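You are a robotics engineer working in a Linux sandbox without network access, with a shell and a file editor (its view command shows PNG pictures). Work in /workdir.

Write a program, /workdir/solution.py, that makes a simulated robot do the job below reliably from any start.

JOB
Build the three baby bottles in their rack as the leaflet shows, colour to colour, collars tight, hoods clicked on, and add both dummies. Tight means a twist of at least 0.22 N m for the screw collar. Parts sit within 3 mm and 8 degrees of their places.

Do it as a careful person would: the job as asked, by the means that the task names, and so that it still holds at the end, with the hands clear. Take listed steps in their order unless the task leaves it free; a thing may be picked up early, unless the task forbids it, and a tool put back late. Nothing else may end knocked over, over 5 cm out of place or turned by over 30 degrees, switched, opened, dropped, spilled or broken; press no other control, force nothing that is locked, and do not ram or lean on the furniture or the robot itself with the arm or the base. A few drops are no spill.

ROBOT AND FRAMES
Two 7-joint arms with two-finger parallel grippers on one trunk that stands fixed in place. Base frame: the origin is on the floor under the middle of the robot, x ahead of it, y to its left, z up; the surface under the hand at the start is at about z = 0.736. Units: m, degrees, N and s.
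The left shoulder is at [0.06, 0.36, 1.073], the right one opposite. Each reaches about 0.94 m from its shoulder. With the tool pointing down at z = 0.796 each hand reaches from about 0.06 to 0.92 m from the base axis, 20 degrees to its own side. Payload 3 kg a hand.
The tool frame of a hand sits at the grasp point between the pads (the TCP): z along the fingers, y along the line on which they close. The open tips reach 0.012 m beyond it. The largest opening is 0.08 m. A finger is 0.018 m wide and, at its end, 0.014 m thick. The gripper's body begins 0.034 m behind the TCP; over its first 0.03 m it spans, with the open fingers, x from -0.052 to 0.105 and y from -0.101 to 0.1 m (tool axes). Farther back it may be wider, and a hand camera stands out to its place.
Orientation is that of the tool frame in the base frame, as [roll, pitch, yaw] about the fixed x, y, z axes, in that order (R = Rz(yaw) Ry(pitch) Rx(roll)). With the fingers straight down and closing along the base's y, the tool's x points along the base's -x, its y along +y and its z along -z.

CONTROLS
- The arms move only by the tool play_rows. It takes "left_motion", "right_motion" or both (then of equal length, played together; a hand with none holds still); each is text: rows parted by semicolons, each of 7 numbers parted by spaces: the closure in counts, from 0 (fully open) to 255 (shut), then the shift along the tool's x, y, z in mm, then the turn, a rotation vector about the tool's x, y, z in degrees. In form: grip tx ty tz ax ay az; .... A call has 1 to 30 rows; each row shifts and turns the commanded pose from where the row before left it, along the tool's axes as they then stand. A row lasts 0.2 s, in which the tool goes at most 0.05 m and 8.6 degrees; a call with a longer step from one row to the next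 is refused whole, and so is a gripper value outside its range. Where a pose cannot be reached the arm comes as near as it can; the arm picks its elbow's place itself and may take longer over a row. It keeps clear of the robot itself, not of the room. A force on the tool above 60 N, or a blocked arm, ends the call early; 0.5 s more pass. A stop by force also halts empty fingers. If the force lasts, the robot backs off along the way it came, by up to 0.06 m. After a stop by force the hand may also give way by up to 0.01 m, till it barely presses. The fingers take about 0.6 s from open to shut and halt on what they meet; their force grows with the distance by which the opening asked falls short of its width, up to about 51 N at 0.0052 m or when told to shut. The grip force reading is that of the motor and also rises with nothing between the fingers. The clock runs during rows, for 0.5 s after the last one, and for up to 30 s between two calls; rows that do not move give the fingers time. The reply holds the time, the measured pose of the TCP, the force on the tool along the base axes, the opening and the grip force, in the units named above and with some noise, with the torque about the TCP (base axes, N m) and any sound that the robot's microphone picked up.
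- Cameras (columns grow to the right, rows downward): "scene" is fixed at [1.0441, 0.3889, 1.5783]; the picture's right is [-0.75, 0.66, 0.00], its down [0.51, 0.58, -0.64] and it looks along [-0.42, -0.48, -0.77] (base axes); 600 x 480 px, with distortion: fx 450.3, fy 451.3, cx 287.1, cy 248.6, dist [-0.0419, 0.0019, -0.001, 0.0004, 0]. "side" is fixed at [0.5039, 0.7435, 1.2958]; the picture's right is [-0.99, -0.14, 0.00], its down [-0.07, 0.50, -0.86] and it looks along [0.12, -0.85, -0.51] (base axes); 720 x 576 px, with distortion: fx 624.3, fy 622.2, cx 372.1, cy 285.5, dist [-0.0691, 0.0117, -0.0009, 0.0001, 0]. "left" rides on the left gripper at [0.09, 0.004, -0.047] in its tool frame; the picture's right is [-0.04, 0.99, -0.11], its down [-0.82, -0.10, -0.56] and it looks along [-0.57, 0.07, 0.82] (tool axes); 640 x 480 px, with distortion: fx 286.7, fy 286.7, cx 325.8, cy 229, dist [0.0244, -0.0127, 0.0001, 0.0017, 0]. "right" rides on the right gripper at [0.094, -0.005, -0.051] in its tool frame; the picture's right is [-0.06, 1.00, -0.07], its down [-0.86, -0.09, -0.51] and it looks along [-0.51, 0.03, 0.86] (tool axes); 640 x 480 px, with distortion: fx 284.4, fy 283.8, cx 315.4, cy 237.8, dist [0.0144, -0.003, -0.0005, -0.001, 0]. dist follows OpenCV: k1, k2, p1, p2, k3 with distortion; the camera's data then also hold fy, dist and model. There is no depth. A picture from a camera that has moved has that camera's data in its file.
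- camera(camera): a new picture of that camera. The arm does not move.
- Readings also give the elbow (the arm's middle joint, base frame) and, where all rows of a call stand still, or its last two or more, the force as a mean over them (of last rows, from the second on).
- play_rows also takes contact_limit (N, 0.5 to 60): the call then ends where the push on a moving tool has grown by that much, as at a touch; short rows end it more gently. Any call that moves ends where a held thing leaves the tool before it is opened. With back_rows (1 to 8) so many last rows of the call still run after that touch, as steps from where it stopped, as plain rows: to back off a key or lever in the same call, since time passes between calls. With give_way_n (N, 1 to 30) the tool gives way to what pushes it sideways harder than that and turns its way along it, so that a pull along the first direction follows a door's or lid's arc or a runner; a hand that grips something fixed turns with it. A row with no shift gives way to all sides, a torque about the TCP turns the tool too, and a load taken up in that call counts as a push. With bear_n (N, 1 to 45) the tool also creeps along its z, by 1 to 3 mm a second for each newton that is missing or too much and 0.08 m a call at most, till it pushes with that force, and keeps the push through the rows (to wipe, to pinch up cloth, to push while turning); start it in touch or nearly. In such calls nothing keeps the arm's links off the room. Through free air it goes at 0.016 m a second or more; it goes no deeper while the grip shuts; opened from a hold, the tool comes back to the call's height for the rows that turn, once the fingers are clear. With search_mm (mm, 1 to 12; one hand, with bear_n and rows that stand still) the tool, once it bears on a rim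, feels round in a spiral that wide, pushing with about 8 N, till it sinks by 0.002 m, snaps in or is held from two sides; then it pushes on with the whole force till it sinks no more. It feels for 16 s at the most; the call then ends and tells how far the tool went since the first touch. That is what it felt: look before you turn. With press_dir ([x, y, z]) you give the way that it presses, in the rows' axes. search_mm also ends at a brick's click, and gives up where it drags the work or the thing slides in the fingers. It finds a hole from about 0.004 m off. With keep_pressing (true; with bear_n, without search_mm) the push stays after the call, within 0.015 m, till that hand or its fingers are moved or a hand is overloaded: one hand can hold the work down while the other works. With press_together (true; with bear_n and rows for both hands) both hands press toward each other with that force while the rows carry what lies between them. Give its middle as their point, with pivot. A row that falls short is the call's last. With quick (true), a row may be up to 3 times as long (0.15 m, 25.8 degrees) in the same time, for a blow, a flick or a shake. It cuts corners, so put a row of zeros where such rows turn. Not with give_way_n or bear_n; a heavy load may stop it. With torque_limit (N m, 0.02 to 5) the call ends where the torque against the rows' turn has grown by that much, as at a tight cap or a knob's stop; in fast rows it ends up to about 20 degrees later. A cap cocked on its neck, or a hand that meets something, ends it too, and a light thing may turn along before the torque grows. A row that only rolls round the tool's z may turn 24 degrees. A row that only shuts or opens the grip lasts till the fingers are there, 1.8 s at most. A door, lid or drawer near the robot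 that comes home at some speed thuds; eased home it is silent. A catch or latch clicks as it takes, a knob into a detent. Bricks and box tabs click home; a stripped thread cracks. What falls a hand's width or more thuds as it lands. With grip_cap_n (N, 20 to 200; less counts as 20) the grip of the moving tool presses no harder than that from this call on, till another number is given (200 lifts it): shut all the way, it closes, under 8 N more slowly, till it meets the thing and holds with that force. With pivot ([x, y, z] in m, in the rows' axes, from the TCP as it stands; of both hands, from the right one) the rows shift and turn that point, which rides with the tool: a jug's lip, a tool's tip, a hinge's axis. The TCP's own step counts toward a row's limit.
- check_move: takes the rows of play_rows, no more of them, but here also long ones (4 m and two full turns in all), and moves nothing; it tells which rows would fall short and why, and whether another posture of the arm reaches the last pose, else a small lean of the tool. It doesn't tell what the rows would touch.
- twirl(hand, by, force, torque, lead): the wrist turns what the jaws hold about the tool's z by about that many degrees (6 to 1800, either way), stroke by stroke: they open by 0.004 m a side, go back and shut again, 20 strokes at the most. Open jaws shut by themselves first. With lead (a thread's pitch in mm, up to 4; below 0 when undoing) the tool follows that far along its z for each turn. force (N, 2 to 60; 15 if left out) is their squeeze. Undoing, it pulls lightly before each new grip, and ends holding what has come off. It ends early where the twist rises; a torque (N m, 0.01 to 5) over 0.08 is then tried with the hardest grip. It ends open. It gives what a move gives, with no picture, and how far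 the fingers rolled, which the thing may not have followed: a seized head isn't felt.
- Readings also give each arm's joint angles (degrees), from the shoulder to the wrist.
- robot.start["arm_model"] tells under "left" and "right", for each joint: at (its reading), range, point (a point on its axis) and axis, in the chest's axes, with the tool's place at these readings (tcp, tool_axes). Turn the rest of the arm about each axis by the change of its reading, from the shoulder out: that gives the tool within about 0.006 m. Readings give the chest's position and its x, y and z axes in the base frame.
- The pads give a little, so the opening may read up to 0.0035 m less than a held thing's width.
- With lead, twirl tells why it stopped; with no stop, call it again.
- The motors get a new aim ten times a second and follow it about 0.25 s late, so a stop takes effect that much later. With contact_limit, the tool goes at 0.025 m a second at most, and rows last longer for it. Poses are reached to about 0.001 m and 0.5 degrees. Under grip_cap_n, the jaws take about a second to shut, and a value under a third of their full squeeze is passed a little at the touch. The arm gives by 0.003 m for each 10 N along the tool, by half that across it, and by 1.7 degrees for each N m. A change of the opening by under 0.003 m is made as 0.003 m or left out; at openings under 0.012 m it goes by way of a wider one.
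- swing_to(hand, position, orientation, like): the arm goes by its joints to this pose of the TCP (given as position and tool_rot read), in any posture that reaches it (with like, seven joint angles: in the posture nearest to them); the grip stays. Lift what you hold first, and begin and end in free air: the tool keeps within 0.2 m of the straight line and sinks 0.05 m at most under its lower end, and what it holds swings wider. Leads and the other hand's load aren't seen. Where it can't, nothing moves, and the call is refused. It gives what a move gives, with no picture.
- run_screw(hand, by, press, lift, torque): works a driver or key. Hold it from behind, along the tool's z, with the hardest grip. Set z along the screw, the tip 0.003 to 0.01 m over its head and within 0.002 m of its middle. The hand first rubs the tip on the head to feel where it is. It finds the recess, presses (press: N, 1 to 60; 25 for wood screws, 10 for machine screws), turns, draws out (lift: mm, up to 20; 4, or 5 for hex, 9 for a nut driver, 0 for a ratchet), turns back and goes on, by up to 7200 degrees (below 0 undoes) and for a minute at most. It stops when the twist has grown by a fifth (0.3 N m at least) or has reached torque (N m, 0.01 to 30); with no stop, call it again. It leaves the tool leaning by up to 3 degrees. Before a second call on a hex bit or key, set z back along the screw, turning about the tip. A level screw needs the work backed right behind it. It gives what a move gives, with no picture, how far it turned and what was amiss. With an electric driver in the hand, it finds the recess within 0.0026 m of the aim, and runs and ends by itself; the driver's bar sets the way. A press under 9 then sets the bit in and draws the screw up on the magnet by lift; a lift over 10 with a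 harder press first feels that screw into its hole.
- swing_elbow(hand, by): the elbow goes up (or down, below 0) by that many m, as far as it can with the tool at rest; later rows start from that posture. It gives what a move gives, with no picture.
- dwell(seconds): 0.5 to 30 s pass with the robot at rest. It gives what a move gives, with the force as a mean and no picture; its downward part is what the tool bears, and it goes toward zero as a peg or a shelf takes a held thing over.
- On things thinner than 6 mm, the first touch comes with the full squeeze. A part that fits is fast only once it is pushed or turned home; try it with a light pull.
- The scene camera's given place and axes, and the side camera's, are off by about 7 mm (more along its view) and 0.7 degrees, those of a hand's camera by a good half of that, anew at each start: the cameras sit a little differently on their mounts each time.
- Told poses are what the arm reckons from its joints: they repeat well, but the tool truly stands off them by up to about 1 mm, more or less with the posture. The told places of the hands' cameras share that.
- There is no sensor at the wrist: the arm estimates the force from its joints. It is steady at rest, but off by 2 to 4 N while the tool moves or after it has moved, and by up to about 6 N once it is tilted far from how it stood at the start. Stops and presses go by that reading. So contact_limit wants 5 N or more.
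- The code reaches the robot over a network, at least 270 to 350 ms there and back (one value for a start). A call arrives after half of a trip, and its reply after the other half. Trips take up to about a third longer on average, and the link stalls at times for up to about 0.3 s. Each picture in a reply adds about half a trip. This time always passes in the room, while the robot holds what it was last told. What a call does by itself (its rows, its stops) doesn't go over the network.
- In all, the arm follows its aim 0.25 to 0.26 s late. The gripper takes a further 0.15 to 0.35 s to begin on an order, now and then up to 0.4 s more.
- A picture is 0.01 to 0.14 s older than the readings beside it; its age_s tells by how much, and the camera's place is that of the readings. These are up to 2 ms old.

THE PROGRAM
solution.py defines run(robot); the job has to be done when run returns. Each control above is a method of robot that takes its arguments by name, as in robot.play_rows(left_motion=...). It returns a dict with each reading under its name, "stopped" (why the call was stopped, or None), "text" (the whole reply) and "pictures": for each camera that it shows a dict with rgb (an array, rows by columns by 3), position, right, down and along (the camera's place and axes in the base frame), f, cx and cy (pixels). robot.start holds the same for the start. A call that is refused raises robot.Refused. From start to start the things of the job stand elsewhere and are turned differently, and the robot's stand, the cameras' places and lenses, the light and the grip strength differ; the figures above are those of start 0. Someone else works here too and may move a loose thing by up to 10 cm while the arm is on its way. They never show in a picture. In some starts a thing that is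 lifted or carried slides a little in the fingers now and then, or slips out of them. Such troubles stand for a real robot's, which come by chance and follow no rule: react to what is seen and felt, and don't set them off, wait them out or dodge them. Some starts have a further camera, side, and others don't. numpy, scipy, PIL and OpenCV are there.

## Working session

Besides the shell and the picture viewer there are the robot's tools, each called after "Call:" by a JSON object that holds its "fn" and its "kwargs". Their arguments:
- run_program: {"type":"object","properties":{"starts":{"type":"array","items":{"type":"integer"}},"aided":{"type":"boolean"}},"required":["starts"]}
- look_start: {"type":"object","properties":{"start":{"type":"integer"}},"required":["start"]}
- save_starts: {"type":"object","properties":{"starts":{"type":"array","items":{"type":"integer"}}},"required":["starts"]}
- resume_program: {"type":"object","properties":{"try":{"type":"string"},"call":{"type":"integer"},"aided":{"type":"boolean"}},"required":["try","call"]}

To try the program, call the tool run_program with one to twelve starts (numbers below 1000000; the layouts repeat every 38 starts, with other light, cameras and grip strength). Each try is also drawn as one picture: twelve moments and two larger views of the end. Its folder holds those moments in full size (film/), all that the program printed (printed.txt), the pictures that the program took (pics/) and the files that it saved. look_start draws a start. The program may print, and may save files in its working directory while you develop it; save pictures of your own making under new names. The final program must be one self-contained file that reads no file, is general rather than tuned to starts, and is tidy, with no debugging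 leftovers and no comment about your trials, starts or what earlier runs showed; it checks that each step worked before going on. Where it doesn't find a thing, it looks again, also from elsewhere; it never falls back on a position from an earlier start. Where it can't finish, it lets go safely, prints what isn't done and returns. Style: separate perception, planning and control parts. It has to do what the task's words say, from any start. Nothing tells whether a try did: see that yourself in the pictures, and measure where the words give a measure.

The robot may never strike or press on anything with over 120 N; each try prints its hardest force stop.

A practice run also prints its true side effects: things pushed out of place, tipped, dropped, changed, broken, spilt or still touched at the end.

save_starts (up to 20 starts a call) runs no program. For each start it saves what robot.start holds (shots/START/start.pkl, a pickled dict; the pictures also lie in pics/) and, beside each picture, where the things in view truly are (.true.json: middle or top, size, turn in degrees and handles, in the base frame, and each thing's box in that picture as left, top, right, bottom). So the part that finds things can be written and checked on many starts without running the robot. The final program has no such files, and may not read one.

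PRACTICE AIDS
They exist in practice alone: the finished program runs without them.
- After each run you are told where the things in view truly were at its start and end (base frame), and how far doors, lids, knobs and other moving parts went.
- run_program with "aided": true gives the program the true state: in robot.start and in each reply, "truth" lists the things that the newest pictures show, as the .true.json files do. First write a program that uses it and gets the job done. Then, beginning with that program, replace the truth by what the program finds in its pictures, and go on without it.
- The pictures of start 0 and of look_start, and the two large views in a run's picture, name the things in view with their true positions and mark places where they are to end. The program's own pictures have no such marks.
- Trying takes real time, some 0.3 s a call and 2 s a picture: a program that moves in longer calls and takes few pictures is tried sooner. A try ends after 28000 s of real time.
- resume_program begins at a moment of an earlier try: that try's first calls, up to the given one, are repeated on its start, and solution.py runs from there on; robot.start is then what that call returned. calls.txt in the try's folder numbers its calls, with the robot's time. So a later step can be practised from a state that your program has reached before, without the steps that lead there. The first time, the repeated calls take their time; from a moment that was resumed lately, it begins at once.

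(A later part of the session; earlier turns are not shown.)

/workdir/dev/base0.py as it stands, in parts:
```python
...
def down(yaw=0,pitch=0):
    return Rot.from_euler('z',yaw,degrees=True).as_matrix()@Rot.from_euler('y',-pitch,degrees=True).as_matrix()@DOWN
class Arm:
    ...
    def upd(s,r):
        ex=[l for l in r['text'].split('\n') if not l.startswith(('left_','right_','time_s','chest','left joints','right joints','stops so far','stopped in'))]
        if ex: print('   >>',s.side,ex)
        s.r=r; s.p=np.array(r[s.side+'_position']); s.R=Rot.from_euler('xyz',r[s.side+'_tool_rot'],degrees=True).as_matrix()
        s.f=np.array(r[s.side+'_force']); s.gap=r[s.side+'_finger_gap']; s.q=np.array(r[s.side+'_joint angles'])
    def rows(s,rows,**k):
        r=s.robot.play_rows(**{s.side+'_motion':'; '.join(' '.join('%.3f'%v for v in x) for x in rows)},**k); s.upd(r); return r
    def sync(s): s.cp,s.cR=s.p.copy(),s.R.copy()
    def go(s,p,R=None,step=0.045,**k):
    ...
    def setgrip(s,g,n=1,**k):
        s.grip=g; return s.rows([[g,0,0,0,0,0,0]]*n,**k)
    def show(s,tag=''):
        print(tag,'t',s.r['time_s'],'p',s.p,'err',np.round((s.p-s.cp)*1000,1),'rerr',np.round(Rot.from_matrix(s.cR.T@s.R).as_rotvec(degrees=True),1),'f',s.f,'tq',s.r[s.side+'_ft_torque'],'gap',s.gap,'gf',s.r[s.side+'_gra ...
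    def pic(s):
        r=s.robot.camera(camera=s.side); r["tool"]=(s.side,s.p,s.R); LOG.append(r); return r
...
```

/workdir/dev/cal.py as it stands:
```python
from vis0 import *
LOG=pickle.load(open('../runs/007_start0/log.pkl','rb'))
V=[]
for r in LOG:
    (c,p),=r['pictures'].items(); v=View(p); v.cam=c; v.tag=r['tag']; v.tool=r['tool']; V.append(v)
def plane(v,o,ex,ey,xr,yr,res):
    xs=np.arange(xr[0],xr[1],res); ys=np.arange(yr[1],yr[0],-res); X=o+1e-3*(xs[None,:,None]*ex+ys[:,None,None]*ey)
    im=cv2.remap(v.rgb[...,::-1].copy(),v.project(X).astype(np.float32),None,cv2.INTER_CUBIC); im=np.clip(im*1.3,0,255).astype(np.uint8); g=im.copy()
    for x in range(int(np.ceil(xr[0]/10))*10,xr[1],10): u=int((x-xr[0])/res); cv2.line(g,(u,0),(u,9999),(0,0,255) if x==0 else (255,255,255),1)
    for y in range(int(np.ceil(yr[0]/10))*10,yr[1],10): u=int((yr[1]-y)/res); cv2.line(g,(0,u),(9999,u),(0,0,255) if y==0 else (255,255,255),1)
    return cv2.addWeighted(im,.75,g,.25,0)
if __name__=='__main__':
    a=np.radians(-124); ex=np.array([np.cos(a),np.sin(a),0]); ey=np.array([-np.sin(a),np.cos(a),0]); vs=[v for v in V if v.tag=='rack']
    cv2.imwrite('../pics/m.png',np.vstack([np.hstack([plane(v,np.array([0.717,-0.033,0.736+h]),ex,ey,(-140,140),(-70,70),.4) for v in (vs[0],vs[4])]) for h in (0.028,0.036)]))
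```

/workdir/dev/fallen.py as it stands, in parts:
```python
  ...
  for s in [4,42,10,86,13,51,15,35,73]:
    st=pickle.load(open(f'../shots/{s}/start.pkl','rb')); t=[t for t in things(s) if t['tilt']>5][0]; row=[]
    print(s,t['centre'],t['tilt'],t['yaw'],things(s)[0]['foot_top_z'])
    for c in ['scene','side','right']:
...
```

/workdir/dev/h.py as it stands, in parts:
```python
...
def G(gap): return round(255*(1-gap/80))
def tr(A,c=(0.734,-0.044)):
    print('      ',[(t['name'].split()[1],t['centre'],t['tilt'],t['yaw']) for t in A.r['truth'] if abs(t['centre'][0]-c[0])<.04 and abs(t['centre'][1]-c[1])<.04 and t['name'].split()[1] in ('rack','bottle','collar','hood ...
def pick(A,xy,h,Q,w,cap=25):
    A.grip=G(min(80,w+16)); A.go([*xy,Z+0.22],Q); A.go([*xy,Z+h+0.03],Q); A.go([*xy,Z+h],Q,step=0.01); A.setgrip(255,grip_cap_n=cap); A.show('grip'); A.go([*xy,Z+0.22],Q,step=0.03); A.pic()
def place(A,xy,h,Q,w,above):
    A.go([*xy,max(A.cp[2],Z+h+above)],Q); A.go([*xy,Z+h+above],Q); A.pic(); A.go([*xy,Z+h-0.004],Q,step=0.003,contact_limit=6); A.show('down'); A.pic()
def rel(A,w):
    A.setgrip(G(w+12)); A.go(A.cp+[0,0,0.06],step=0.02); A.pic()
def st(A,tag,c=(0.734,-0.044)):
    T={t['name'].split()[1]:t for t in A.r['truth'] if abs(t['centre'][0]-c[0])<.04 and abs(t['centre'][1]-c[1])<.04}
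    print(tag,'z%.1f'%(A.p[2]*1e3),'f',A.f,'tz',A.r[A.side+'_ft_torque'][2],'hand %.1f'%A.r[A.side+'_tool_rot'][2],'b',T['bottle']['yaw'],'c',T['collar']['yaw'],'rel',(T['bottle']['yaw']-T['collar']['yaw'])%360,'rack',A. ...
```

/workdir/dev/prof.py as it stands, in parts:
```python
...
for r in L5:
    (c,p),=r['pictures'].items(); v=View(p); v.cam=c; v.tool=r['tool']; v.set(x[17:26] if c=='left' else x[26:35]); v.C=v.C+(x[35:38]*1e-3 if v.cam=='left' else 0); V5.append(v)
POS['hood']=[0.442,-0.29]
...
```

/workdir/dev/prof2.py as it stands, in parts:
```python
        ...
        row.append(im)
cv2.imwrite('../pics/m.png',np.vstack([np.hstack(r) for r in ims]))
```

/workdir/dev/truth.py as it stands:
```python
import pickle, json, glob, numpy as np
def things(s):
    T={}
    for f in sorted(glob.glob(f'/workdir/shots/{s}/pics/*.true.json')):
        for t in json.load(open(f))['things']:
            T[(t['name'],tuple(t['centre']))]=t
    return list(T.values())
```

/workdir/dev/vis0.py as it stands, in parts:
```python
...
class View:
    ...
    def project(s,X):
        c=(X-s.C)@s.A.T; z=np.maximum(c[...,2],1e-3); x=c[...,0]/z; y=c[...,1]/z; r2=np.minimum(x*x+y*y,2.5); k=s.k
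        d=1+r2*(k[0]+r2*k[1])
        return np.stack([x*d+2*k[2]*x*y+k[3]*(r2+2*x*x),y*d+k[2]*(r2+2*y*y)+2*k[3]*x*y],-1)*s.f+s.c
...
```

Call:
{"fn": "resume_program", "kwargs": {"try": "runs/011_start0", "call": 68, "aided": true}}

```text
start 0: the program ran to its end; ended at 205 s after 53 calls; force stops 0; side effects: baby collar green is still touched; baby teat2 is still touched; picture: runs/012_start0/film.png
truly, at the start (base frame, m): bottle rack middle [0.717, -0.033, 0.754], turned -124.0 degrees; baby bottle middle [0.643, 0.313, 0.788], turned -97.0 degrees; air vent middle [0.76, -0.448, 0.766], turned -80.0 degrees; bottle teat middle [0.808, 0.25, 0.754], turned -89.0 degrees; baby bottle middle [0.844, 0.171, 0.788], turned -22.0 degrees; air vent middle [0.47, -0.152, 0.766], turned 136.0 degrees; bottle teat middle [0.6, 0.147, 0.754], turned -129.0 degrees; baby bottle middle [0.53, 0.232, 0.788], turned -140.0 degrees; air vent middle [0.493, -0.406, 0.766], turned -17.0 degrees; bottle teat middle [0.466, -0.031, 0.754], turned 137.0 degrees; baby dummy middle [0.827, -0.481, 0.757], turned -109.0 degrees; baby dummy middle [0.638, -0.545, 0.757], turned 145.0 degrees; screw collar middle [0.551, -0.016, 0.748], turned -108.0 degrees; bottle hood middle [0.442, -0.29, 0.756], turned -34.0 degrees; screw collar middle [0.503, -0.333, 0.748], turned -106.0 degrees; bottle hood middle [0.466, 0.036, 0.756], turned 176.0 degrees
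truly, at the end (base frame, m): bottle rack middle [0.719, -0.033, 0.754], turned -124.0 degrees; baby bottle middle [0.643, 0.313, 0.788], turned -97.0 degrees; air vent middle [0.738, -0.043, 0.832], turned 148.0 degrees; bottle teat middle [0.808, 0.25, 0.754], turned -89.0 degrees; baby bottle middle [0.737, -0.044, 0.795], turned 144.0 degrees; air vent middle [0.47, -0.152, 0.766], turned 136.0 degrees; bottle teat middle [0.6, 0.147, 0.754], turned -129.0 degrees; baby bottle middle [0.53, 0.232, 0.788], turned -140.0 degrees; air vent middle [0.493, -0.406, 0.766], turned -17.0 degrees; bottle teat middle [0.737, -0.044, 0.867], turned -28.0 degrees; baby dummy middle [0.827, -0.481, 0.757], turned -109.0 degrees; baby dummy middle [0.638, -0.545, 0.757], turned 145.0 degrees; screw collar middle [0.551, -0.016, 0.748], turned -108.0 degrees; bottle hood middle [0.442, -0.29, 0.756], turned -34.0 degrees; screw collar middle [0.737, -0.044, 0.848], turned 166.0 degrees; bottle hood middle [0.466, 0.036, 0.756], turned 176.0 degrees
0 rel 224.0 rack -124.0 
15 z858.7 f [-2.7 -1.2 14.5] tz 0.12 hand 90.2 b -72.0 c 35.0 rel 253.0 rack -124.0 
grip z857.4 f [ 0.4 -1.3  1.9] tz 0.15 hand -60.0 b -72.0 c 35.0 rel 253.0 rack -124.0 
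bear z857.3 f [-0.5 -2.7 15.6] tz 0.14 hand -60.0 b -72.0 c 35.0 rel 253.0 rack -124.0 
15 z856.8 f [-3.5 -0.8 14.5] tz 0.23 hand -90.0 b -73.0 c 5.0 rel 282.0 rack -124.0 
15 z856.4 f [-4.5 -1.9 13.6] tz 0.2 hand -119.9 b -73.0 c -25.0 rel 312.0 rack -124.0 
15 z856.2 f [-2.1 -0.8 14.6] tz 0.24 hand -150.1 b -93.0 c -55.0 rel 322.0 rack -124.0 
15 z856.2 f [-2.  -0.8 14.9] tz 0.19 hand 180.0 b -123.0 c -84.0 rel 321.0 rack -124.0 
15 z856.1 f [-3.2 -0.8 15.1] tz 0.25 hand 150.2 b -152.0 c -114.0 rel 322.0 rack -124.0 
15 z856.1 f [-2.8  0.2 14.6] tz 0.21 hand 120.1 b 178.0 c -144.0 rel 322.0 rack -124.0 
15 z856.0 f [-0.7 -0.4 14.2] tz 0.25 hand 90.3 b 148.0 c -174.0 rel 322.0 rack -124.0 
grip z854.6 f [-0.5 -0.3  0. ] tz 0.19 hand -59.8 b 147.0 c -174.0 rel 321.0 rack -124.0 
bear z854.3 f [-7.4 -4.1 27.7] tz 0.13 hand -59.9 b 147.0 c -174.0 rel 321.0 rack -124.0 
30 z853.9 f [-7.2 -3.5 30.4] tz 0.37 hand -89.5 b 125.0 c 157.0 rel 328.0 rack -124.0 
30 z853.9 f [-8.5 -4.8 29. ] tz 0.46 hand -119.3 b 96.0 c 127.0 rel 329.0 rack -124.0 
30 z853.8 f [-8.4 -2.6 30.7] tz 0.44 hand -149.4 b 68.0 c 97.0 rel 331.0 rack -124.0 
30 z853.8 f [-9.4 -4.5 29.6] tz 0.52 hand -179.4 b 38.0 c 67.0 rel 331.0 rack -124.0 
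30 z853.7 f [-7.9 -4.  28.9] tz 0.39 hand 150.8 b 8.0 c 37.0 rel 331.0 rack -124.0 
30 z853.6 f [-4.  -4.3 29.7] tz 0.41 hand 120.7 b -22.0 c 7.0 rel 331.0 rack -124.0 
30 z853.8 f [-11.6  -6.   32.4] tz 0.4 hand 90.9 b -51.0 c -22.0 rel 331.0 rack -124.0 
grip z852.9 f [1.4 0.3 1.3] tz 0.15 hand -60.3 b -17.0 c 12.0 rel 331.0 rack -124.0 
bear z852.3 f [-9.8 -4.8 38.2] tz 0.08 hand -60.6 b -17.0 c 12.0 rel 331.0 rack -124.0 
44 z850.3 f [-11.8  -6.8  41.4] tz 0.33 hand -89.5 b -36.0 c -14.0 rel 338.0 rack -124.0 
44 z849.9 f [-10.9  -6.3  43.3] tz 0.52 hand -119.5 b -66.0 c -44.0 rel 338.0 rack -124.0 
44 z849.8 f [-9.5 -7.  43.4] tz 0.39 hand -149.5 b -96.0 c -74.0 rel 338.0 rack -124.0 
44 z849.5 f [-9.9 -5.4 43.2] tz 0.46 hand -179.8 b -126.0 c -104.0 rel 338.0 rack -124.0 
44 z848.9 f [-9.3 -6.9 42.5] tz 0.42 hand 150.4 b -156.0 c -134.0 rel 338.0 rack -124.0 
44 z848.3 f [-12.7  -6.7  44.2] tz 0.51 hand 120.5 b 174.0 c -164.0 rel 338.0 rack -124.0 
44 z848.2 f [-11.8  -8.3  43.5] tz 0.5 hand 90.5 b 144.0 c 166.0 rel 338.0 rack -124.0 
161.57795023918152
```

```bash
cd /workdir; head -16 runs/012_start0/printed.txt
```

```text
grip z861.2 f [ 0.5 -2.2  1. ] tz 0.24 hand -59.9 b -68.0 c -115.0 rel 47.0 rack -124.0 
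bear z861.3 f [-2.5 -3.4 15.1] tz 0.23 hand -59.9 b -68.0 c -115.0 rel 47.0 rack -124.0 
15 z860.8 f [-3.3 -1.8 14.7] tz 0.07 hand -89.8 b -69.0 c -145.0 rel 76.0 rack -124.0 
15 z860.4 f [-0.3  0.2 14.7] tz 0.05 hand -119.8 b -70.0 c -175.0 rel 105.0 rack -124.0 
15 z860.0 f [ 0.1 -0.8 14.6] tz 0.02 hand -149.8 b -70.0 c 155.0 rel 135.0 rack -124.0 
15 z859.6 f [ 0.6 -0.8 15.2] tz 0.13 hand -179.8 b -70.0 c 125.0 rel 165.0 rack -124.0 
15 z859.3 f [ 1.2 -0.8 13.5] tz 0.08 hand 150.1 b -70.0 c 95.0 rel 195.0 rack -124.0 
15 z858.9 f [-0.7 -1.1 14.7] tz -0.02 hand 120.3 b -71.0 c 65.0 rel 224.0 rack -124.0 
15 z858.7 f [-2.7 -1.2 14.5] tz 0.12 hand 90.2 b -72.0 c 35.0 rel 253.0 rack -124.0 
grip z857.4 f [ 0.4 -1.3  1.9] tz 0.15 hand -60.0 b -72.0 c 35.0 rel 253.0 rack -124.0 
bear z857.3 f [-0.5 -2.7 15.6] tz 0.14 hand -60.0 b -72.0 c 35.0 rel 253.0 rack -124.0 
15 z856.8 f [-3.5 -0.8 14.5] tz 0.23 hand -90.0 b -73.0 c 5.0 rel 282.0 rack -124.0 
15 z856.4 f [-4.5 -1.9 13.6] tz 0.2 hand -119.9 b -73.0 c -25.0 rel 312.0 rack -124.0 
15 z856.2 f [-2.1 -0.8 14.6] tz 0.24 hand -150.1 b -93.0 c -55.0 rel 322.0 rack -124.0 
15 z856.2 f [-2.  -0.8 14.9] tz 0.19 hand 180.0 b -123.0 c -84.0 rel 321.0 rack -124.0 
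15 z856.1 f [-3.2 -0.8 15.1] tz 0.25 hand 150.2 b -152.0 c -114.0 rel 322.0 rack -124.0 
```

```bash
cd /workdir; cat > dev/e6.py <<'E'
def run(robot):
    R=Arm(robot,'right'); gr=np.array([0.7355,-0.0440]); t0=time.time()
    R.grip=255
    R.upd(robot.dwell(seconds=0.5)); st(R,'dwell')
    R.setgrip(G(54)); R.sync(); st(R,'open')
    R.go([*gr,0.8575],down(30)); R.go(R.cp,down(120))
    for F in (20,20,30,30):
        R.setgrip(255,grip_cap_n=200); st(R,'grip')
        R.rows([[255,0,0,0,0,0,0]]*4+[[255,0,0,0,0,0,8]]*4+[[255,0,0,0,0,0,0]]*2,bear_n=F); st(R,F)
        R.upd(robot.dwell(seconds=0.5)); st(R,'dwell')
        R.setgrip(G(54)); R.sync(); st(R,'open'); R.go([*gr,0.8575])
    R.go(R.cp+[0,0,.08]); R.go(R.cp,down(20)); R.pic()
    pick(R,[0.465,0.036],0.020,down(20),45)
    place(R,gr,0.020+0.117,down(20),45,0.045); tr(R)
    for F in (10,20,30,40):
        R.rows([[255,0,0,0,0,0,0]]*6,bear_n=F,grip_cap_n=200); R.show(F); tr(R)
    R.setgrip(G(56)); R.sync(); R.go(R.cp+[0,0,.06]); R.setgrip(255); R.pic(); R.go([*gr,0.91])
    R.rows([[255,0,0,0,0,0,0]]*10,bear_n=45); R.show('press'); tr(R)
    R.upd(robot.dwell(seconds=0.5)); R.show('dwell')
    R.sync(); R.go(R.cp+[0,0,.05]); R.show('up'); R.sync()
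    pick(R,[0.6379,-0.5443],0.0425,down(-20),17)
    place(R,[0.7166-45e-3*.5527-.033*.8334+.001,-0.0327-45e-3*.8334+.033*.5527],0.0425+0.035-0.024,down(-33.5),17,0.04); rel(R,17)
    print(time.time()-t0)
E
cat dev/base0.py dev/h.py dev/e6.py > solution.py; sed -n '90,97p' runs/012_start0/calls.txt
```

```text
90 150.9 s play_rows
91 152.4 s play_rows
92 153.8 s play_rows
93 155.3 s play_rows
94 156.8 s play_rows
95 158.2 s play_rows
96 159.9 s play_rows
97 163.7 s play_rows
```

Call:
{"fn": "resume_program", "kwargs": {"try": "runs/012_start0", "call": 94, "aided": true}}

```text
start 0: the program ran to its end; ended at 274 s after 64 calls; force stops 1, the hardest at 60 N; side effects: none; picture: runs/013_start0/film.png
truly, at the start (base frame, m): bottle rack middle [0.717, -0.033, 0.754], turned -124.0 degrees; baby bottle middle [0.643, 0.313, 0.788], turned -97.0 degrees; air vent middle [0.76, -0.448, 0.766], turned -80.0 degrees; bottle teat middle [0.808, 0.25, 0.754], turned -89.0 degrees; baby bottle middle [0.844, 0.171, 0.788], turned -22.0 degrees; air vent middle [0.47, -0.152, 0.766], turned 136.0 degrees; bottle teat middle [0.6, 0.147, 0.754], turned -129.0 degrees; baby bottle middle [0.53, 0.232, 0.788], turned -140.0 degrees; air vent middle [0.493, -0.406, 0.766], turned -17.0 degrees; bottle teat middle [0.466, -0.031, 0.754], turned 137.0 degrees; baby dummy middle [0.827, -0.481, 0.757], turned -109.0 degrees; baby dummy middle [0.638, -0.545, 0.757], turned 145.0 degrees; screw collar middle [0.551, -0.016, 0.748], turned -108.0 degrees; bottle hood middle [0.442, -0.29, 0.756], turned -34.0 degrees; screw collar middle [0.503, -0.333, 0.748], turned -106.0 degrees; bottle hood middle [0.466, 0.036, 0.756], turned 176.0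 degrees
truly, at the end (base frame, m): bottle rack middle [0.718, -0.033, 0.754], turned -124.0 degrees; baby bottle middle [0.643, 0.313, 0.788], turned -97.0 degrees; air vent middle [0.746, -0.038, 0.835], turned 24.0 degrees; bottle teat middle [0.808, 0.25, 0.754], turned -89.0 degrees; baby bottle middle [0.74, -0.041, 0.798], turned 30.0 degrees; air vent middle [0.47, -0.152, 0.766], turned 136.0 degrees; bottle teat middle [0.6, 0.147, 0.754], turned -129.0 degrees; baby bottle middle [0.53, 0.232, 0.788], turned -140.0 degrees; air vent middle [0.493, -0.406, 0.766], turned -17.0 degrees; bottle teat middle [0.751, -0.035, 0.872], turned -66.0 degrees; baby dummy middle [0.827, -0.481, 0.757], turned -109.0 degrees; baby dummy middle [0.665, -0.052, 0.767], turned 132.0 degrees; screw collar middle [0.551, -0.016, 0.748], turned -108.0 degrees; bottle hood middle [0.442, -0.29, 0.756], turned -34.0 degrees; screw collar middle [0.747, -0.037, 0.851], turned 66.0 degrees; bottle hood middle [0.765, -0.03, 0.876], turned 161.0 degrees
 -0.033, 0.754], 0, -124.0), ('bottle', [0.736, -0.044, 0.795], 0, 29.0), ('collar', [0.736, -0.044, 0.849], 0, 67.0), ('hood', [0.743, -0.042, 0.881], 1, 176.0)]
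10 t 230.3 p [ 0.7364 -0.0441  0.8734] err [-0.1  0.1 -0.1] rerr [-0.1  0.   0. ] f [-0.9 -0.9  9.6] tq [0.01, -0.01, 0.22] gap 0.0442 gf 51.0
       [('rack', [0.718, -0.033, 0.754], 0, -124.0), ('bottle', [0.736, -0.044, 0.795], 0, 29.0), ('collar', [0.736, -0.044, 0.849], 0, 67.0), ('hood', [0.743, -0.042, 0.881], 0, 176.0)]
20 t 232.4 p [ 0.7368 -0.0439  0.8732] err [ 0.3  0.3 -0.3] rerr [-0.1 -0.1  0. ] f [-4.6 -2.7 19.2] tq [-0.02, 0.09, 0.24] gap 0.044 gf 51.0
       [('rack', [0.718, -0.033, 0.754], 0, -124.0), ('bottle', [0.736, -0.044, 0.795], 0, 29.0), ('collar', [0.736, -0.044, 0.849], 0, 67.0), ('hood', [0.743, -0.042, 0.881], 0, 176.0)]
30 t 234.4 p [ 0.7377 -0.0434  0.873 ] err [ 1.2  0.8 -0.5] rerr [-0.1 -0.6  0. ] f [-5.6 -3.6 29.3] tq [-0.06, 0.05, 0.28] gap 0.044 gf 50.9
       [('rack', [0.718, -0.033, 0.754], 0, -124.0), ('bottle', [0.736, -0.044, 0.795], 0, 29.0), ('collar', [0.737, -0.043, 0.849], 0, 67.0), ('hood', [0.744, -0.042, 0.881], 0, 176.0)]
40 t 236.5 p [ 0.7413 -0.042   0.8609] err [  4.8   2.2 -12.6] rerr [-0.1 -1.1  0. ] f [-0.7 -2.2 39.5] tq [-0.03, 0.05, 0.21] gap 0.0435 gf 48.1
       [('rack', [0.718, -0.033, 0.754], 0, -124.0), ('bottle', [0.735, -0.045, 0.795], 0, 28.0), ('collar', [0.735, -0.045, 0.848], 0, 64.0), ('hood', [0.75, -0.039, 0.872], 34, 162.0)]
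press t 246.2 p [ 0.7328 -0.0436  0.8786] err [ -2.7   0.4 -31.4] rerr [ 0.2 -0.  -0. ] f [-8.7 -5.5 44.8] tq [-0.04, -0.18, 0.03] gap 0.0 gf 39.3
       [('rack', [0.718, -0.033, 0.754], 0, -124.0), ('bottle', [0.742, -0.041, 0.799], 11, 30.0), ('collar', [0.752, -0.036, 0.851], 11, 66.0), ('hood', [0.77, -0.03, 0.875], 41, 161.0)]
dwell t 247.5 p [ 0.7329 -0.0436  0.8786] err [ -2.6   0.4 -31.4] rerr [ 0.2 -0.  -0. ] f [-8.5 -5.4 44.8] tq [-0.04, -0.18, 0.03] gap 0.0 gf 39.2
up t 248.7 p [ 0.7307 -0.0452  0.8987] err [ -2.2  -1.6 -29.9] rerr [-0.2  1.5  0.1] f [-0.9 -1.   1.6] tq [0.19, -0.21, 0.14] gap 0.0 gf 39.1
grip t 257.5 p [ 0.6391 -0.5444  0.7797] err [ 1.2 -0.1  0.7] rerr [ 0.3 -0.1 -0.1] f [-0.5  0.   1.5] tq [-0.01, -0.05, 0.2] gap 0.0158 gf 25.2
STOP stopped in row 15 (right hand): the force on the tool changed by as much as was asked; the
down t 269.3 p [ 0.6659 -0.0521  0.7896] err [0. 0. 0.] rerr [0. 0. 0.] f [ 0.8 -0.9  1.5] tq [0.18, 0.05, 0.12] gap 0.0158 gf 24.5
166.8948040008545
```

```bash
cd /workdir; head -26 runs/013_start0/printed.txt | cut -c1-250
```

```text
dwell z856.2 f [-1.1 -0.1 14.2] tz 0.22 hand 90.3 b 148.0 c -174.0 rel 322.0 rack -124.0 
open z856.2 f [ 0.4 -0.5  0.8] tz 0.24 hand 90.3 b 148.0 c -174.0 rel 322.0 rack -124.0 
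grip z849.9 f [ 2.2 -0.3  5.8] tz 0.22 hand -60.3 b 154.0 c -168.0 rel 322.0 rack -124.0 
20 z849.7 f [-0.4 -0.7 18.4] tz 0.22 hand -92.0 b 123.0 c 161.0 rel 322.0 rack -124.0 
dwell z850.0 f [ 0.  -0.5 18.6] tz 0.17 hand -92.2 b 123.0 c 161.0 rel 322.0 rack -124.0 
open z851.2 f [0.1 0.5 2.9] tz 0.19 hand -91.8 b 123.0 c 162.0 rel 321.0 rack -124.0 
grip z848.2 f [0.  0.8 7.5] tz 0.17 hand -92.4 b 123.0 c 162.0 rel 321.0 rack -124.0 
20 z848.2 f [ 0.1  0.9 18.9] tz 0.28 hand -124.4 b 92.0 c 130.0 rel 322.0 rack -124.0 
dwell z848.2 f [ 0.   0.9 18.8] tz 0.24 hand -124.5 b 92.0 c 130.0 rel 322.0 rack -124.0 
open z850.0 f [-0.8  0.2  3.8] tz 0.21 hand -124.5 b 92.0 c 130.0 rel 322.0 rack -124.0 
grip z847.6 f [-0.6  0.   8.2] tz 0.21 hand -124.5 b 92.0 c 130.0 rel 322.0 rack -124.0 
30 z847.3 f [-1.7 -1.7 29. ] tz 0.3 hand -156.1 b 61.0 c 99.0 rel 322.0 rack -124.0 
dwell z847.3 f [-1.9 -2.  29.1] tz 0.23 hand -156.2 b 61.0 c 99.0 rel 322.0 rack -124.0 
open z849.6 f [-1.  -0.2  4.9] tz 0.16 hand -156.2 b 61.0 c 99.0 rel 322.0 rack -124.0 
grip z845.0 f [ 1.5  0.3 11.2] tz 0.12 hand -156.3 b 61.0 c 99.0 rel 322.0 rack -124.0 
30 z843.8 f [-2.1 -2.3 30.9] tz 0.27 hand 171.9 b 30.0 c 67.0 rel 323.0 rack -124.0 
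dwell z843.8 f [-2.2 -2.2 29.9] tz 0.16 hand 171.7 b 29.0 c 67.0 rel 322.0 rack -124.0 
open z847.6 f [-1.7 -1.   8.2] tz 0.13 hand 171.6 b 29.0 c 67.0 rel 322.0 rack -124.0 
STOP stopped in row 4 (right hand): the force on the tool passed its limit at 60 N (the reading
grip t 216.4 p [0.4598 0.0343 0.748 ] err [-0.1  0.1  0.1] rerr [0. 0. 0.] f [ 0.  -1.7  0.4] tq [0.21, -0.03, 0.06] gap 0.0415 gf 23.0
STOP stopped in row 17 (right hand): the force on the tool changed by as much as was asked; the
down t 227.7 p [ 0.7365 -0.0442  0.8735] err [0. 0. 0.] rerr [0. 0. 0.] f [-1.  -1.6  2.1] tq [0.0, -0.17, 0.21] gap 0.0442 gf 27.6
       [('rack', [0.718, -0.033, 0.754], 0, -124.0), ('bottle', [0.736, -0.044, 0.795], 0, 29.0), ('collar', [0.736, -0.044, 0.849], 0, 67.0), ('hood', [0.743, -0.042, 0.881], 1, 176.0)]
10 t 230.3 p [ 0.7364 -0.0441  0.8734] err [-0.1  0.1 -0.1] rerr [-0.1  0.   0. ] f [-0.9 -0.9  9.6] tq [0.01, -0.01, 0.22] gap 0.0442 gf 51.0
       [('rack', [0.718, -0.033, 0.754], 0, -124.0), ('bottle', [0.736, -0.044, 0.795], 0, 29.0), ('collar', [0.736, -0.044, 0.849], 0, 67.0), ('hood', [0.743, -0.042, 0.881], 0, 176.0)]
20 t 232.4 p [ 0.7368 -0.0439  0.8732] err [ 0.3  0.3 -0.3] rerr [-0.1 -0.1  0. ] f [-4.6 -2.7 19.2] tq [-0.02, 0.09, 0.24] gap 0.044 gf 51.0
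```

```bash
cd /workdir; cat > dev/e6.py <<'E'
def settle(A,p,Q=None):
    for i in range(3):
        A.go(p,Q); e=A.p-np.array(p); A.sync()
        if np.linalg.norm(e)<0.001: break
        print('   settle',np.round(e*1e3,1))
def run(robot):
    R=Arm(robot,'right'); gr=np.array([0.7355,-0.0440]); t0=time.time()
    R.setgrip(G(54)); R.sync(); R.go(R.cp+[0,0,0.015]); R.sync()
    R.go([*gr,0.8585],down(30)); R.go(R.cp,down(120))
    for F,lat in ((20,0),(30,0),(40,0),(20,7),(30,10),(40,13)):
        settle(R,[*gr,0.8585],R.cR)
        R.setgrip(255,grip_cap_n=200); f0=R.f.copy()
        R.rows([[255,0,0,0,0,0,0]]*5,bear_n=F)
        for i in range(3):
            d=R.f-f0+np.array([.9,.42,0])*lat; d[2]=0; R.rows([[255,*(R.R.T@d*0.25),0,0,0],[255,0,0,0,0,0,0]],bear_n=F)
        st(R,'bear')
        R.rows([[255,0,0,0,0,0,5]]*4,bear_n=F); st(R,(F,lat))
        R.rows([[255,0,0,0,0,0,2]]*4,bear_n=F); st(R,(F,lat))
        R.setgrip(G(54)); R.sync(); st(R,'open'); R.go(R.cp+[0,0,F*.0007]); print(np.round((R.p-R.cp)*1e3,1)); R.sync()
    R.go(R.cp+[0,0,.08]); R.go(R.cp,down(20)); R.sync()
    pick(R,[0.465,0.036],0.020,down(20),45)
    place(R,gr,0.020+0.117,down(20),45,0.045); tr(R)
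    for F in (10,20,30,40):
        R.rows([[255,0,0,0,0,0,0]]*6,bear_n=F,grip_cap_n=200); R.show(F); tr(R)
    print(time.time()-t0)
E
cat dev/base0.py dev/h.py dev/e6.py > solution.py
```

```text
(no output)
```

Call:
{"fn": "resume_program", "kwargs": {"try": "runs/012_start0", "call": 94, "aided": true}}

```text
start 0: the program ran to its end; ended at 289 s after 82 calls; force stops 0; side effects: baby hood green is still touched; picture: runs/014_start0/film.png
truly, at the start (base frame, m): bottle rack middle [0.717, -0.033, 0.754], turned -124.0 degrees; baby bottle middle [0.643, 0.313, 0.788], turned -97.0 degrees; air vent middle [0.76, -0.448, 0.766], turned -80.0 degrees; bottle teat middle [0.808, 0.25, 0.754], turned -89.0 degrees; baby bottle middle [0.844, 0.171, 0.788], turned -22.0 degrees; air vent middle [0.47, -0.152, 0.766], turned 136.0 degrees; bottle teat middle [0.6, 0.147, 0.754], turned -129.0 degrees; baby bottle middle [0.53, 0.232, 0.788], turned -140.0 degrees; air vent middle [0.493, -0.406, 0.766], turned -17.0 degrees; bottle teat middle [0.466, -0.031, 0.754], turned 137.0 degrees; baby dummy middle [0.827, -0.481, 0.757], turned -109.0 degrees; baby dummy middle [0.638, -0.545, 0.757], turned 145.0 degrees; screw collar middle [0.551, -0.016, 0.748], turned -108.0 degrees; bottle hood middle [0.442, -0.29, 0.756], turned -34.0 degrees; screw collar middle [0.503, -0.333, 0.748], turned -106.0 degrees; bottle hood middle [0.466, 0.036, 0.756], turned 176.0 degrees
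truly, at the end (base frame, m): bottle rack middle [0.721, -0.032, 0.754], turned -123.0 degrees; baby bottle middle [0.643, 0.313, 0.788], turned -97.0 degrees; air vent middle [0.739, -0.042, 0.833], turned 2.0 degrees; bottle teat middle [0.808, 0.25, 0.754], turned -89.0 degrees; baby bottle middle [0.739, -0.043, 0.795], turned 6.0 degrees; air vent middle [0.47, -0.152, 0.766], turned 136.0 degrees; bottle teat middle [0.6, 0.147, 0.754], turned -129.0 degrees; baby bottle middle [0.53, 0.232, 0.788], turned -140.0 degrees; air vent middle [0.493, -0.406, 0.766], turned -17.0 degrees; bottle teat middle [0.739, -0.042, 0.87], turned -166.0 degrees; baby dummy middle [0.827, -0.481, 0.757], turned -109.0 degrees; baby dummy middle [0.638, -0.545, 0.757], turned 145.0 degrees; screw collar middle [0.551, -0.016, 0.748], turned -108.0 degrees; bottle hood middle [0.442, -0.29, 0.756], turned -34.0 degrees; screw collar middle [0.74, -0.043, 0.848], turned 28.0 degrees; bottle hood middle [0.74, -0.043, 0.874], turned 176.0 degrees
0 
(30, 10) z857.6 f [-7.7 -5.1 29.5] tz 0.2 hand 160.0 b 24.0 c 55.0 rel 329.0 rack -124.0 
open z857.7 f [-1.3 -1.1  1.5] tz 0.16 hand 160.0 b 24.0 c 55.0 rel 329.0 rack -124.0 
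[ -1.5  -1.6 -17.8]
bear z854.9 f [-9.7 -5.9 39.3] tz 0.17 hand 160.0 b 24.0 c 55.0 rel 329.0 rack -124.0 
(40, 13) z854.5 f [-10.9  -6.3  39.4] tz 0.56 hand 140.8 b 14.0 c 36.0 rel 338.0 rack -124.0 
(40, 13) z854.4 f [-12.1  -9.   40.3] tz 0.69 hand 132.7 b 6.0 c 28.0 rel 338.0 rack -124.0 
open z854.6 f [-1.6 -1.3  0.9] tz 0.27 hand 132.5 b 6.0 c 28.0 rel 338.0 rack -123.0 
[ -2.9   0.1 -23.6]
grip t 269.4 p [0.4648 0.0367 0.7573] err [-0.2  0.7  0.8] rerr [-0.4 -0.3 -0.2] f [-0.6 -1.2  2.3] tq [0.19, -0.06, 0.13] gap 0.0413 gf 21.8
STOP stopped in row 16 (right hand): the force on the tool changed by as much as was asked; the
down t 280.5 p [ 0.7361 -0.0437  0.8828] err [0. 0. 0.] rerr [0. 0. 0.] f [-0.8 -1.5  0.7] tq [0.19, -0.35, 0.13] gap 0.0437 gf 29.0
       [('rack', [0.721, -0.033, 0.754], 0, -123.0), ('bottle', [0.738, -0.044, 0.795], 0, 6.0), ('collar', [0.738, -0.044, 0.848], 0, 28.0), ('hood', [0.737, -0.044, 0.881], 3, 176.0)]
10 t 283.1 p [ 0.7362 -0.0435  0.877 ] err [ 0.1  0.2 -5.8] rerr [-0.  -0.1 -0. ] f [ 0.4 -1.4  9.2] tq [-0.06, -0.15, 0.15] gap 0.0435 gf 49.8
       [('rack', [0.721, -0.033, 0.754], 0, -123.0), ('bottle', [0.738, -0.044, 0.795], 0, 6.0), ('collar', [0.738, -0.044, 0.848], 0, 28.0), ('hood', [0.737, -0.044, 0.875], 3, 176.0)]
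   >> right ['heard: snap']
20 t 285.1 p [ 0.7374 -0.0428  0.8758] err [ 1.3  0.9 -7. ] rerr [ 0.1 -0.3  0.1] f [-2.6 -2.3 20.1] tq [-0.18, -0.01, 0.14] gap 0.0435 gf 49.4
       [('rack', [0.721, -0.033, 0.754], 0, -123.0), ('bottle', [0.738, -0.043, 0.795], 0, 6.0), ('collar', [0.738, -0.043, 0.848], 0, 28.0), ('hood', [0.738, -0.043, 0.874], 0, 176.0)]
30 t 287.2 p [ 0.7385 -0.0429  0.8756] err [ 2.4  0.8 -7.2] rerr [ 0.  -0.7 -0. ] f [-5.2 -2.6 30.4] tq [-0.22, -0.11, 0.1] gap 0.0435 gf 49.4
       [('rack', [0.721, -0.033, 0.754], 0, -123.0), ('bottle', [0.739, -0.043, 0.795], 1, 6.0), ('collar', [0.739, -0.043, 0.848], 1, 28.0), ('hood', [0.74, -0.043, 0.874], 1, 175.0)]
40 t 289.3 p [ 0.739  -0.0427  0.8755] err [ 2.9  1.  -7.3] rerr [ 0.1 -1.1 -0. ] f [-6.2 -3.7 39.9] tq [-0.26, -0.13, 0.17] gap 0.0435 gf 49.5
       [('rack', [0.721, -0.032, 0.754], 0, -123.0), ('bottle', [0.739, -0.043, 0.795], 1, 6.0), ('collar', [0.74, -0.043, 0.848], 1, 28.0), ('hood', [0.74, -0.043, 0.874], 1, 176.0)]
169.66380524635315
```

```bash
cd /workdir; head -38 runs/014_start0/printed.txt | cut -c1-250
```

```text
   settle [-0.1  0.8  2.4]
bear z857.7 f [-2.5 -1.7 20.9] tz 0.2 hand -59.9 b 148.0 c -174.0 rel 322.0 rack -124.0 
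(20, 0) z857.5 f [-3.  -1.9 18.9] tz 0.26 hand -79.7 b 129.0 c 167.0 rel 322.0 rack -124.0 
(20, 0) z857.4 f [-3.4 -2.8 20.2] tz 0.25 hand -87.4 b 121.0 c 159.0 rel 322.0 rack -124.0 
open z856.6 f [-0.8 -1.2  0.6] tz 0.27 hand -87.4 b 121.0 c 159.0 rel 322.0 rack -124.0 
[ -1.3  -1.5 -11.9]
bear z857.4 f [-0.8 -2.1 28.6] tz 0.14 hand -88.2 b 123.0 c 161.0 rel 322.0 rack -124.0 
(30, 0) z854.4 f [-4.3 -0.5 28.9] tz 0.27 hand -107.5 b 108.0 c 146.0 rel 322.0 rack -124.0 
(30, 0) z854.1 f [-3.5 -0.4 29.8] tz 0.18 hand -115.7 b 102.0 c 138.0 rel 324.0 rack -124.0 
open z854.5 f [-1.9 -0.8  1.2] tz 0.05 hand -115.8 b 102.0 c 138.0 rel 324.0 rack -124.0 
[ -3.4  -1.3 -19.9]
bear z854.6 f [-2.1 -1.4 38.5] tz 0.24 hand -115.9 b 103.0 c 139.0 rel 324.0 rack -124.0 
(40, 0) z853.9 f [-2.5 -2.1 39.8] tz 0.5 hand -135.3 b 86.0 c 120.0 rel 326.0 rack -124.0 
(40, 0) z853.9 f [-3.  -1.2 40.3] tz 0.46 hand -143.4 b 79.0 c 112.0 rel 327.0 rack -124.0 
open z853.8 f [-0.5  0.   1. ] tz 0.21 hand -143.5 b 79.0 c 112.0 rel 327.0 rack -124.0 
[ -5.9  -1.8 -26.5]
bear z858.6 f [-4.7 -3.4 20.1] tz 0.14 hand -144.0 b 78.0 c 111.0 rel 327.0 rack -124.0 
(20, 7) z858.6 f [-2.8 -2.8 18.7] tz 0.17 hand -163.6 b 59.0 c 91.0 rel 328.0 rack -124.0 
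(20, 7) z858.7 f [-3.7 -2.6 20.7] tz 0.31 hand -171.7 b 51.0 c 83.0 rel 328.0 rack -124.0 
open z857.7 f [-0.6 -1.1  1.9] tz 0.22 hand -171.8 b 50.0 c 83.0 rel 327.0 rack -124.0 
[ -1.5   0.4 -11.2]
bear z858.7 f [-6.8 -4.7 29.9] tz 0.15 hand -171.8 b 50.0 c 83.0 rel 327.0 rack -124.0 
(30, 10) z858.1 f [-7.1 -4.1 31.3] tz 0.39 hand 168.6 b 31.0 c 64.0 rel 327.0 rack -124.0 
(30, 10) z857.6 f [-7.7 -5.1 29.5] tz 0.2 hand 160.0 b 24.0 c 55.0 rel 329.0 rack -124.0 
open z857.7 f [-1.3 -1.1  1.5] tz 0.16 hand 160.0 b 24.0 c 55.0 rel 329.0 rack -124.0 
[ -1.5  -1.6 -17.8]
bear z854.9 f [-9.7 -5.9 39.3] tz 0.17 hand 160.0 b 24.0 c 55.0 rel 329.0 rack -124.0 
(40, 13) z854.5 f [-10.9  -6.3  39.4] tz 0.56 hand 140.8 b 14.0 c 36.0 rel 338.0 rack -124.0 
(40, 13) z854.4 f [-12.1  -9.   40.3] tz 0.69 hand 132.7 b 6.0 c 28.0 rel 338.0 rack -124.0 
open z854.6 f [-1.6 -1.3  0.9] tz 0.27 hand 132.5 b 6.0 c 28.0 rel 338.0 rack -123.0 
[ -2.9   0.1 -23.6]
grip t 269.4 p [0.4648 0.0367 0.7573] err [-0.2  0.7  0.8] rerr [-0.4 -0.3 -0.2] f [-0.6 -1.2  2.3] tq [0.19, -0.06, 0.13] gap 0.0413 gf 21.8
STOP stopped in row 16 (right hand): the force on the tool changed by as much as was asked; the
down t 280.5 p [ 0.7361 -0.0437  0.8828] err [0. 0. 0.] rerr [0. 0. 0.] f [-0.8 -1.5  0.7] tq [0.19, -0.35, 0.13] gap 0.0437 gf 29.0
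       [('rack', [0.721, -0.033, 0.754], 0, -123.0), ('bottle', [0.738, -0.044, 0.795], 0, 6.0), ('collar', [0.738, -0.044, 0.848], 0, 28.0), ('hood', [0.737, -0.044, 0.881], 3, 176.0)]
10 t 283.1 p [ 0.7362 -0.0435  0.877 ] err [ 0.1  0.2 -5.8] rerr [-0.  -0.1 -0. ] f [ 0.4 -1.4  9.2] tq [-0.06, -0.15, 0.15] gap 0.0435 gf 49.8
       [('rack', [0.721, -0.033, 0.754], 0, -123.0), ('bottle', [0.738, -0.044, 0.795], 0, 6.0), ('collar', [0.738, -0.044, 0.848], 0, 28.0), ('hood', [0.737, -0.044, 0.875], 3, 176.0)]
   >> right ['heard: snap']
```

```bash
cd /workdir
cd dev; cat > ortho.py <<'E'
from vis0 import *
from truth import *
ims=[]
for s in [0,2,4,10,13,15,16,20,22,25,28,32]:
    st=pickle.load(open(f'../shots/{s}/start.pkl','rb')); z=things(s)[0]['foot_top_z'][0]
    xs=np.arange(1.3,0.0,-.004); ys=np.arange(1.1,-1.0,-.004); X=np.stack([*np.meshgrid(xs,ys,indexing='ij'),np.full((len(xs),len(ys)),z)],-1)
    acc=[]
    for c in ('scene','side'):
        v=View(st['pictures'][c]); acc.append(cv2.remap(v.rgb[...,::-1].copy(),v.project(X).astype(np.float32),None,1).astype(int))
    k=[a[...,1]-a[...,2]+(a.sum(2)>0)*30 for a in acc]; im=np.where((k[0]>k[1])[...,None],*acc).astype(np.uint8)
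    P=lambda p:(int((1.1-p[1])/.004),int((1.3-p[0])/.004))
    for h in ('left','right'): cv2.circle(im,P(st[h+'_position']),5,(0,0,255),2)
    for y in (.36,-.36): cv2.circle(im,P((.06,y)),200,(0,255,255),1); cv2.circle(im,P((.06,y)),6,(0,255,255),-1)
    cv2.putText(im,str(s),(5,25),0,0.9,(0,255,255),2); ims.append(im)
cv2.imwrite('../pics/m.png',np.vstack([np.hstack(ims[i:i+3]) for i in range(0,12,3)]))
E
python3 ortho.py
```

```text
(no output)
```

View /workdir/pics/m.png

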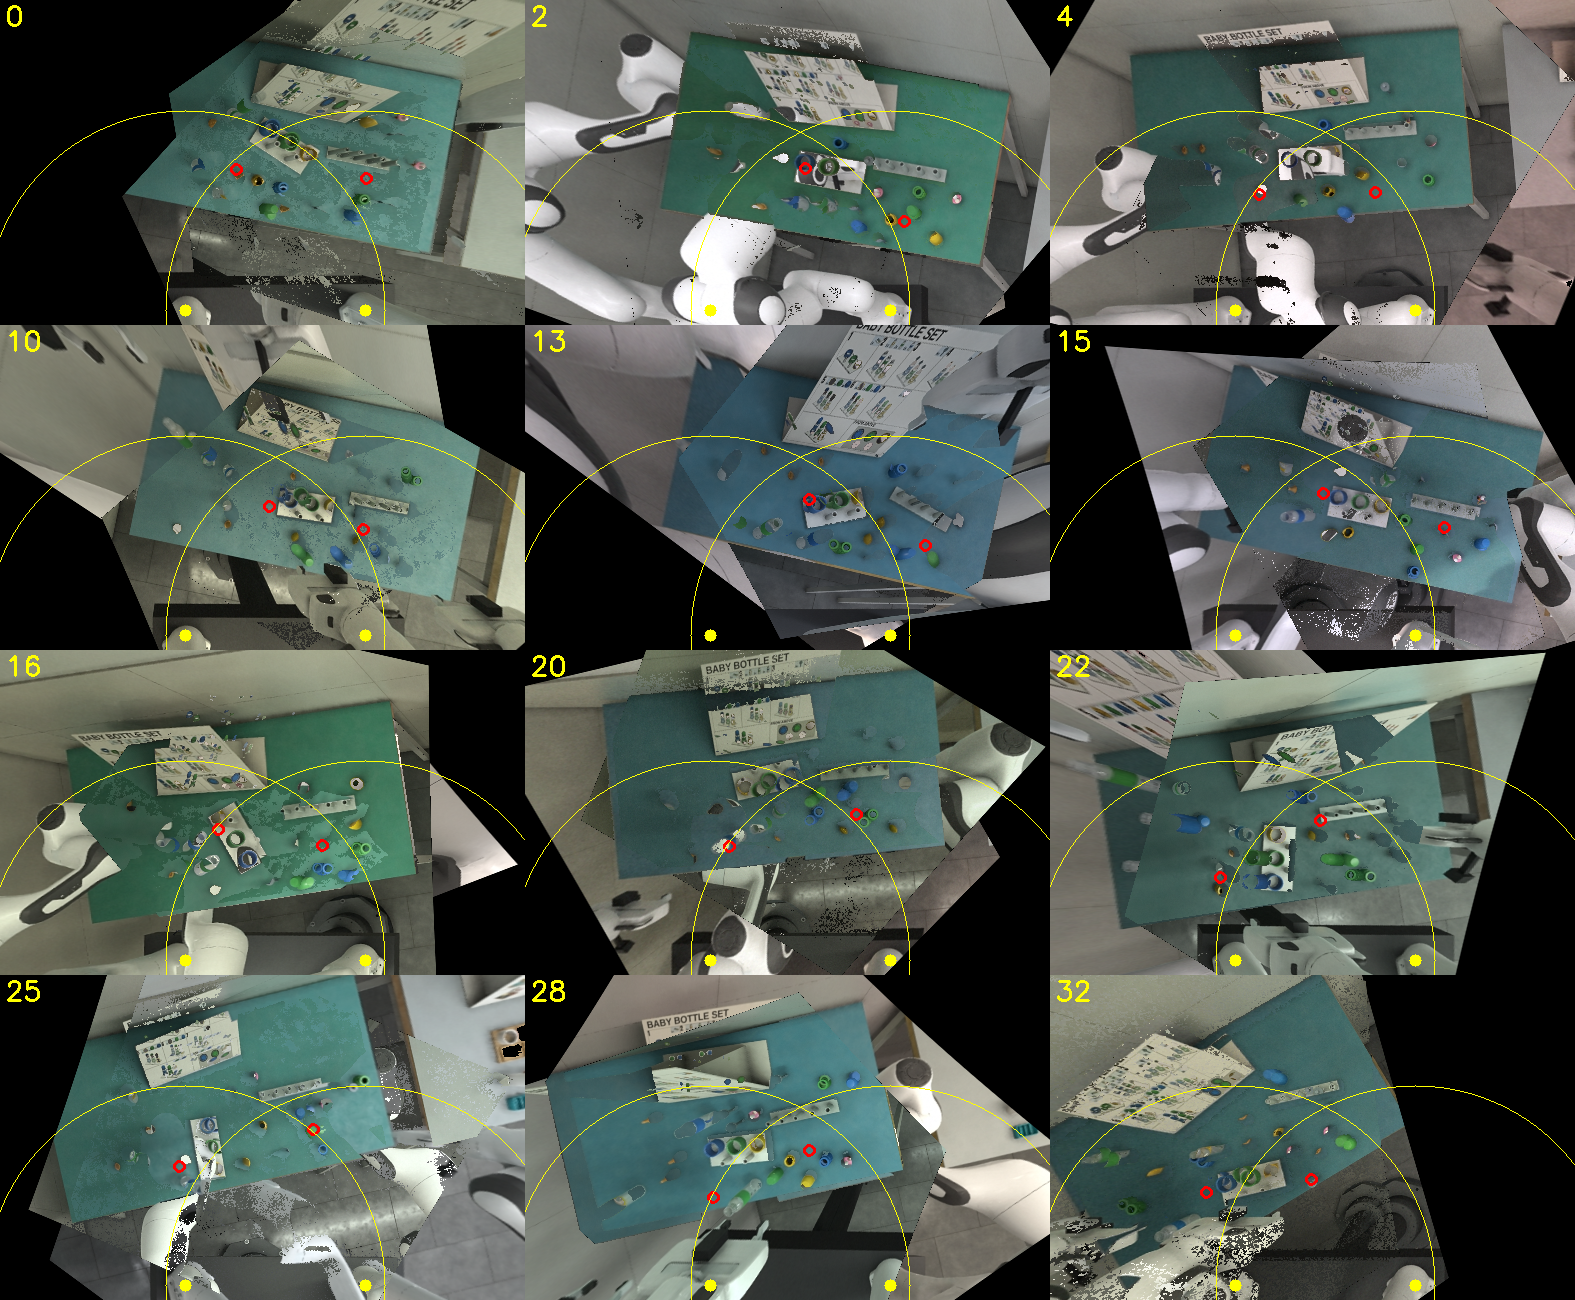

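```bash
cd /workdir/dev; cat > handm.py <<'E'
from cal import *
import itertools
B=[(-20,20,-103,103,-60,-34),(-32,32,-104,104,-128,-60),(70,108,-20,20,-72,-30),(25,80,-8,8,-90,-55),(-54,-28,-22,22,-92,-45),(-48,48,-48,48,-260,-110),(-9,9,40,54,-10,12),(-11,11,40,67,-34,-10),(-9,9,-54,-40,-10,12),(-11,11,-67,-40,-34,-10)]
ims=[]
for v in [v for v in V if v.tag=='hand']:
    _,p,R=v.tool; im=cv2.resize(v.rgb[...,::-1],None,fx=2,fy=2,interpolation=cv2.INTER_CUBIC); im=np.clip(im*1.5,0,255).astype(np.uint8)
    for b in B:
        c=np.array(list(itertools.product(b[:2],b[2:4],b[4:]))); uv=(v.project(p+c@R.T*1e-3)*2).astype(int)
        for i in range(8):
            for k in (1,2,4):
                if not i&k: cv2.line(im,tuple(uv[i]),tuple(uv[i|k]),(0,0,255),1)
    ims.append(im[100:800,450:1150])
cv2.imwrite('../pics/m.png',np.hstack(ims))
E
python3 handm.py
```

```text
(no output)
```

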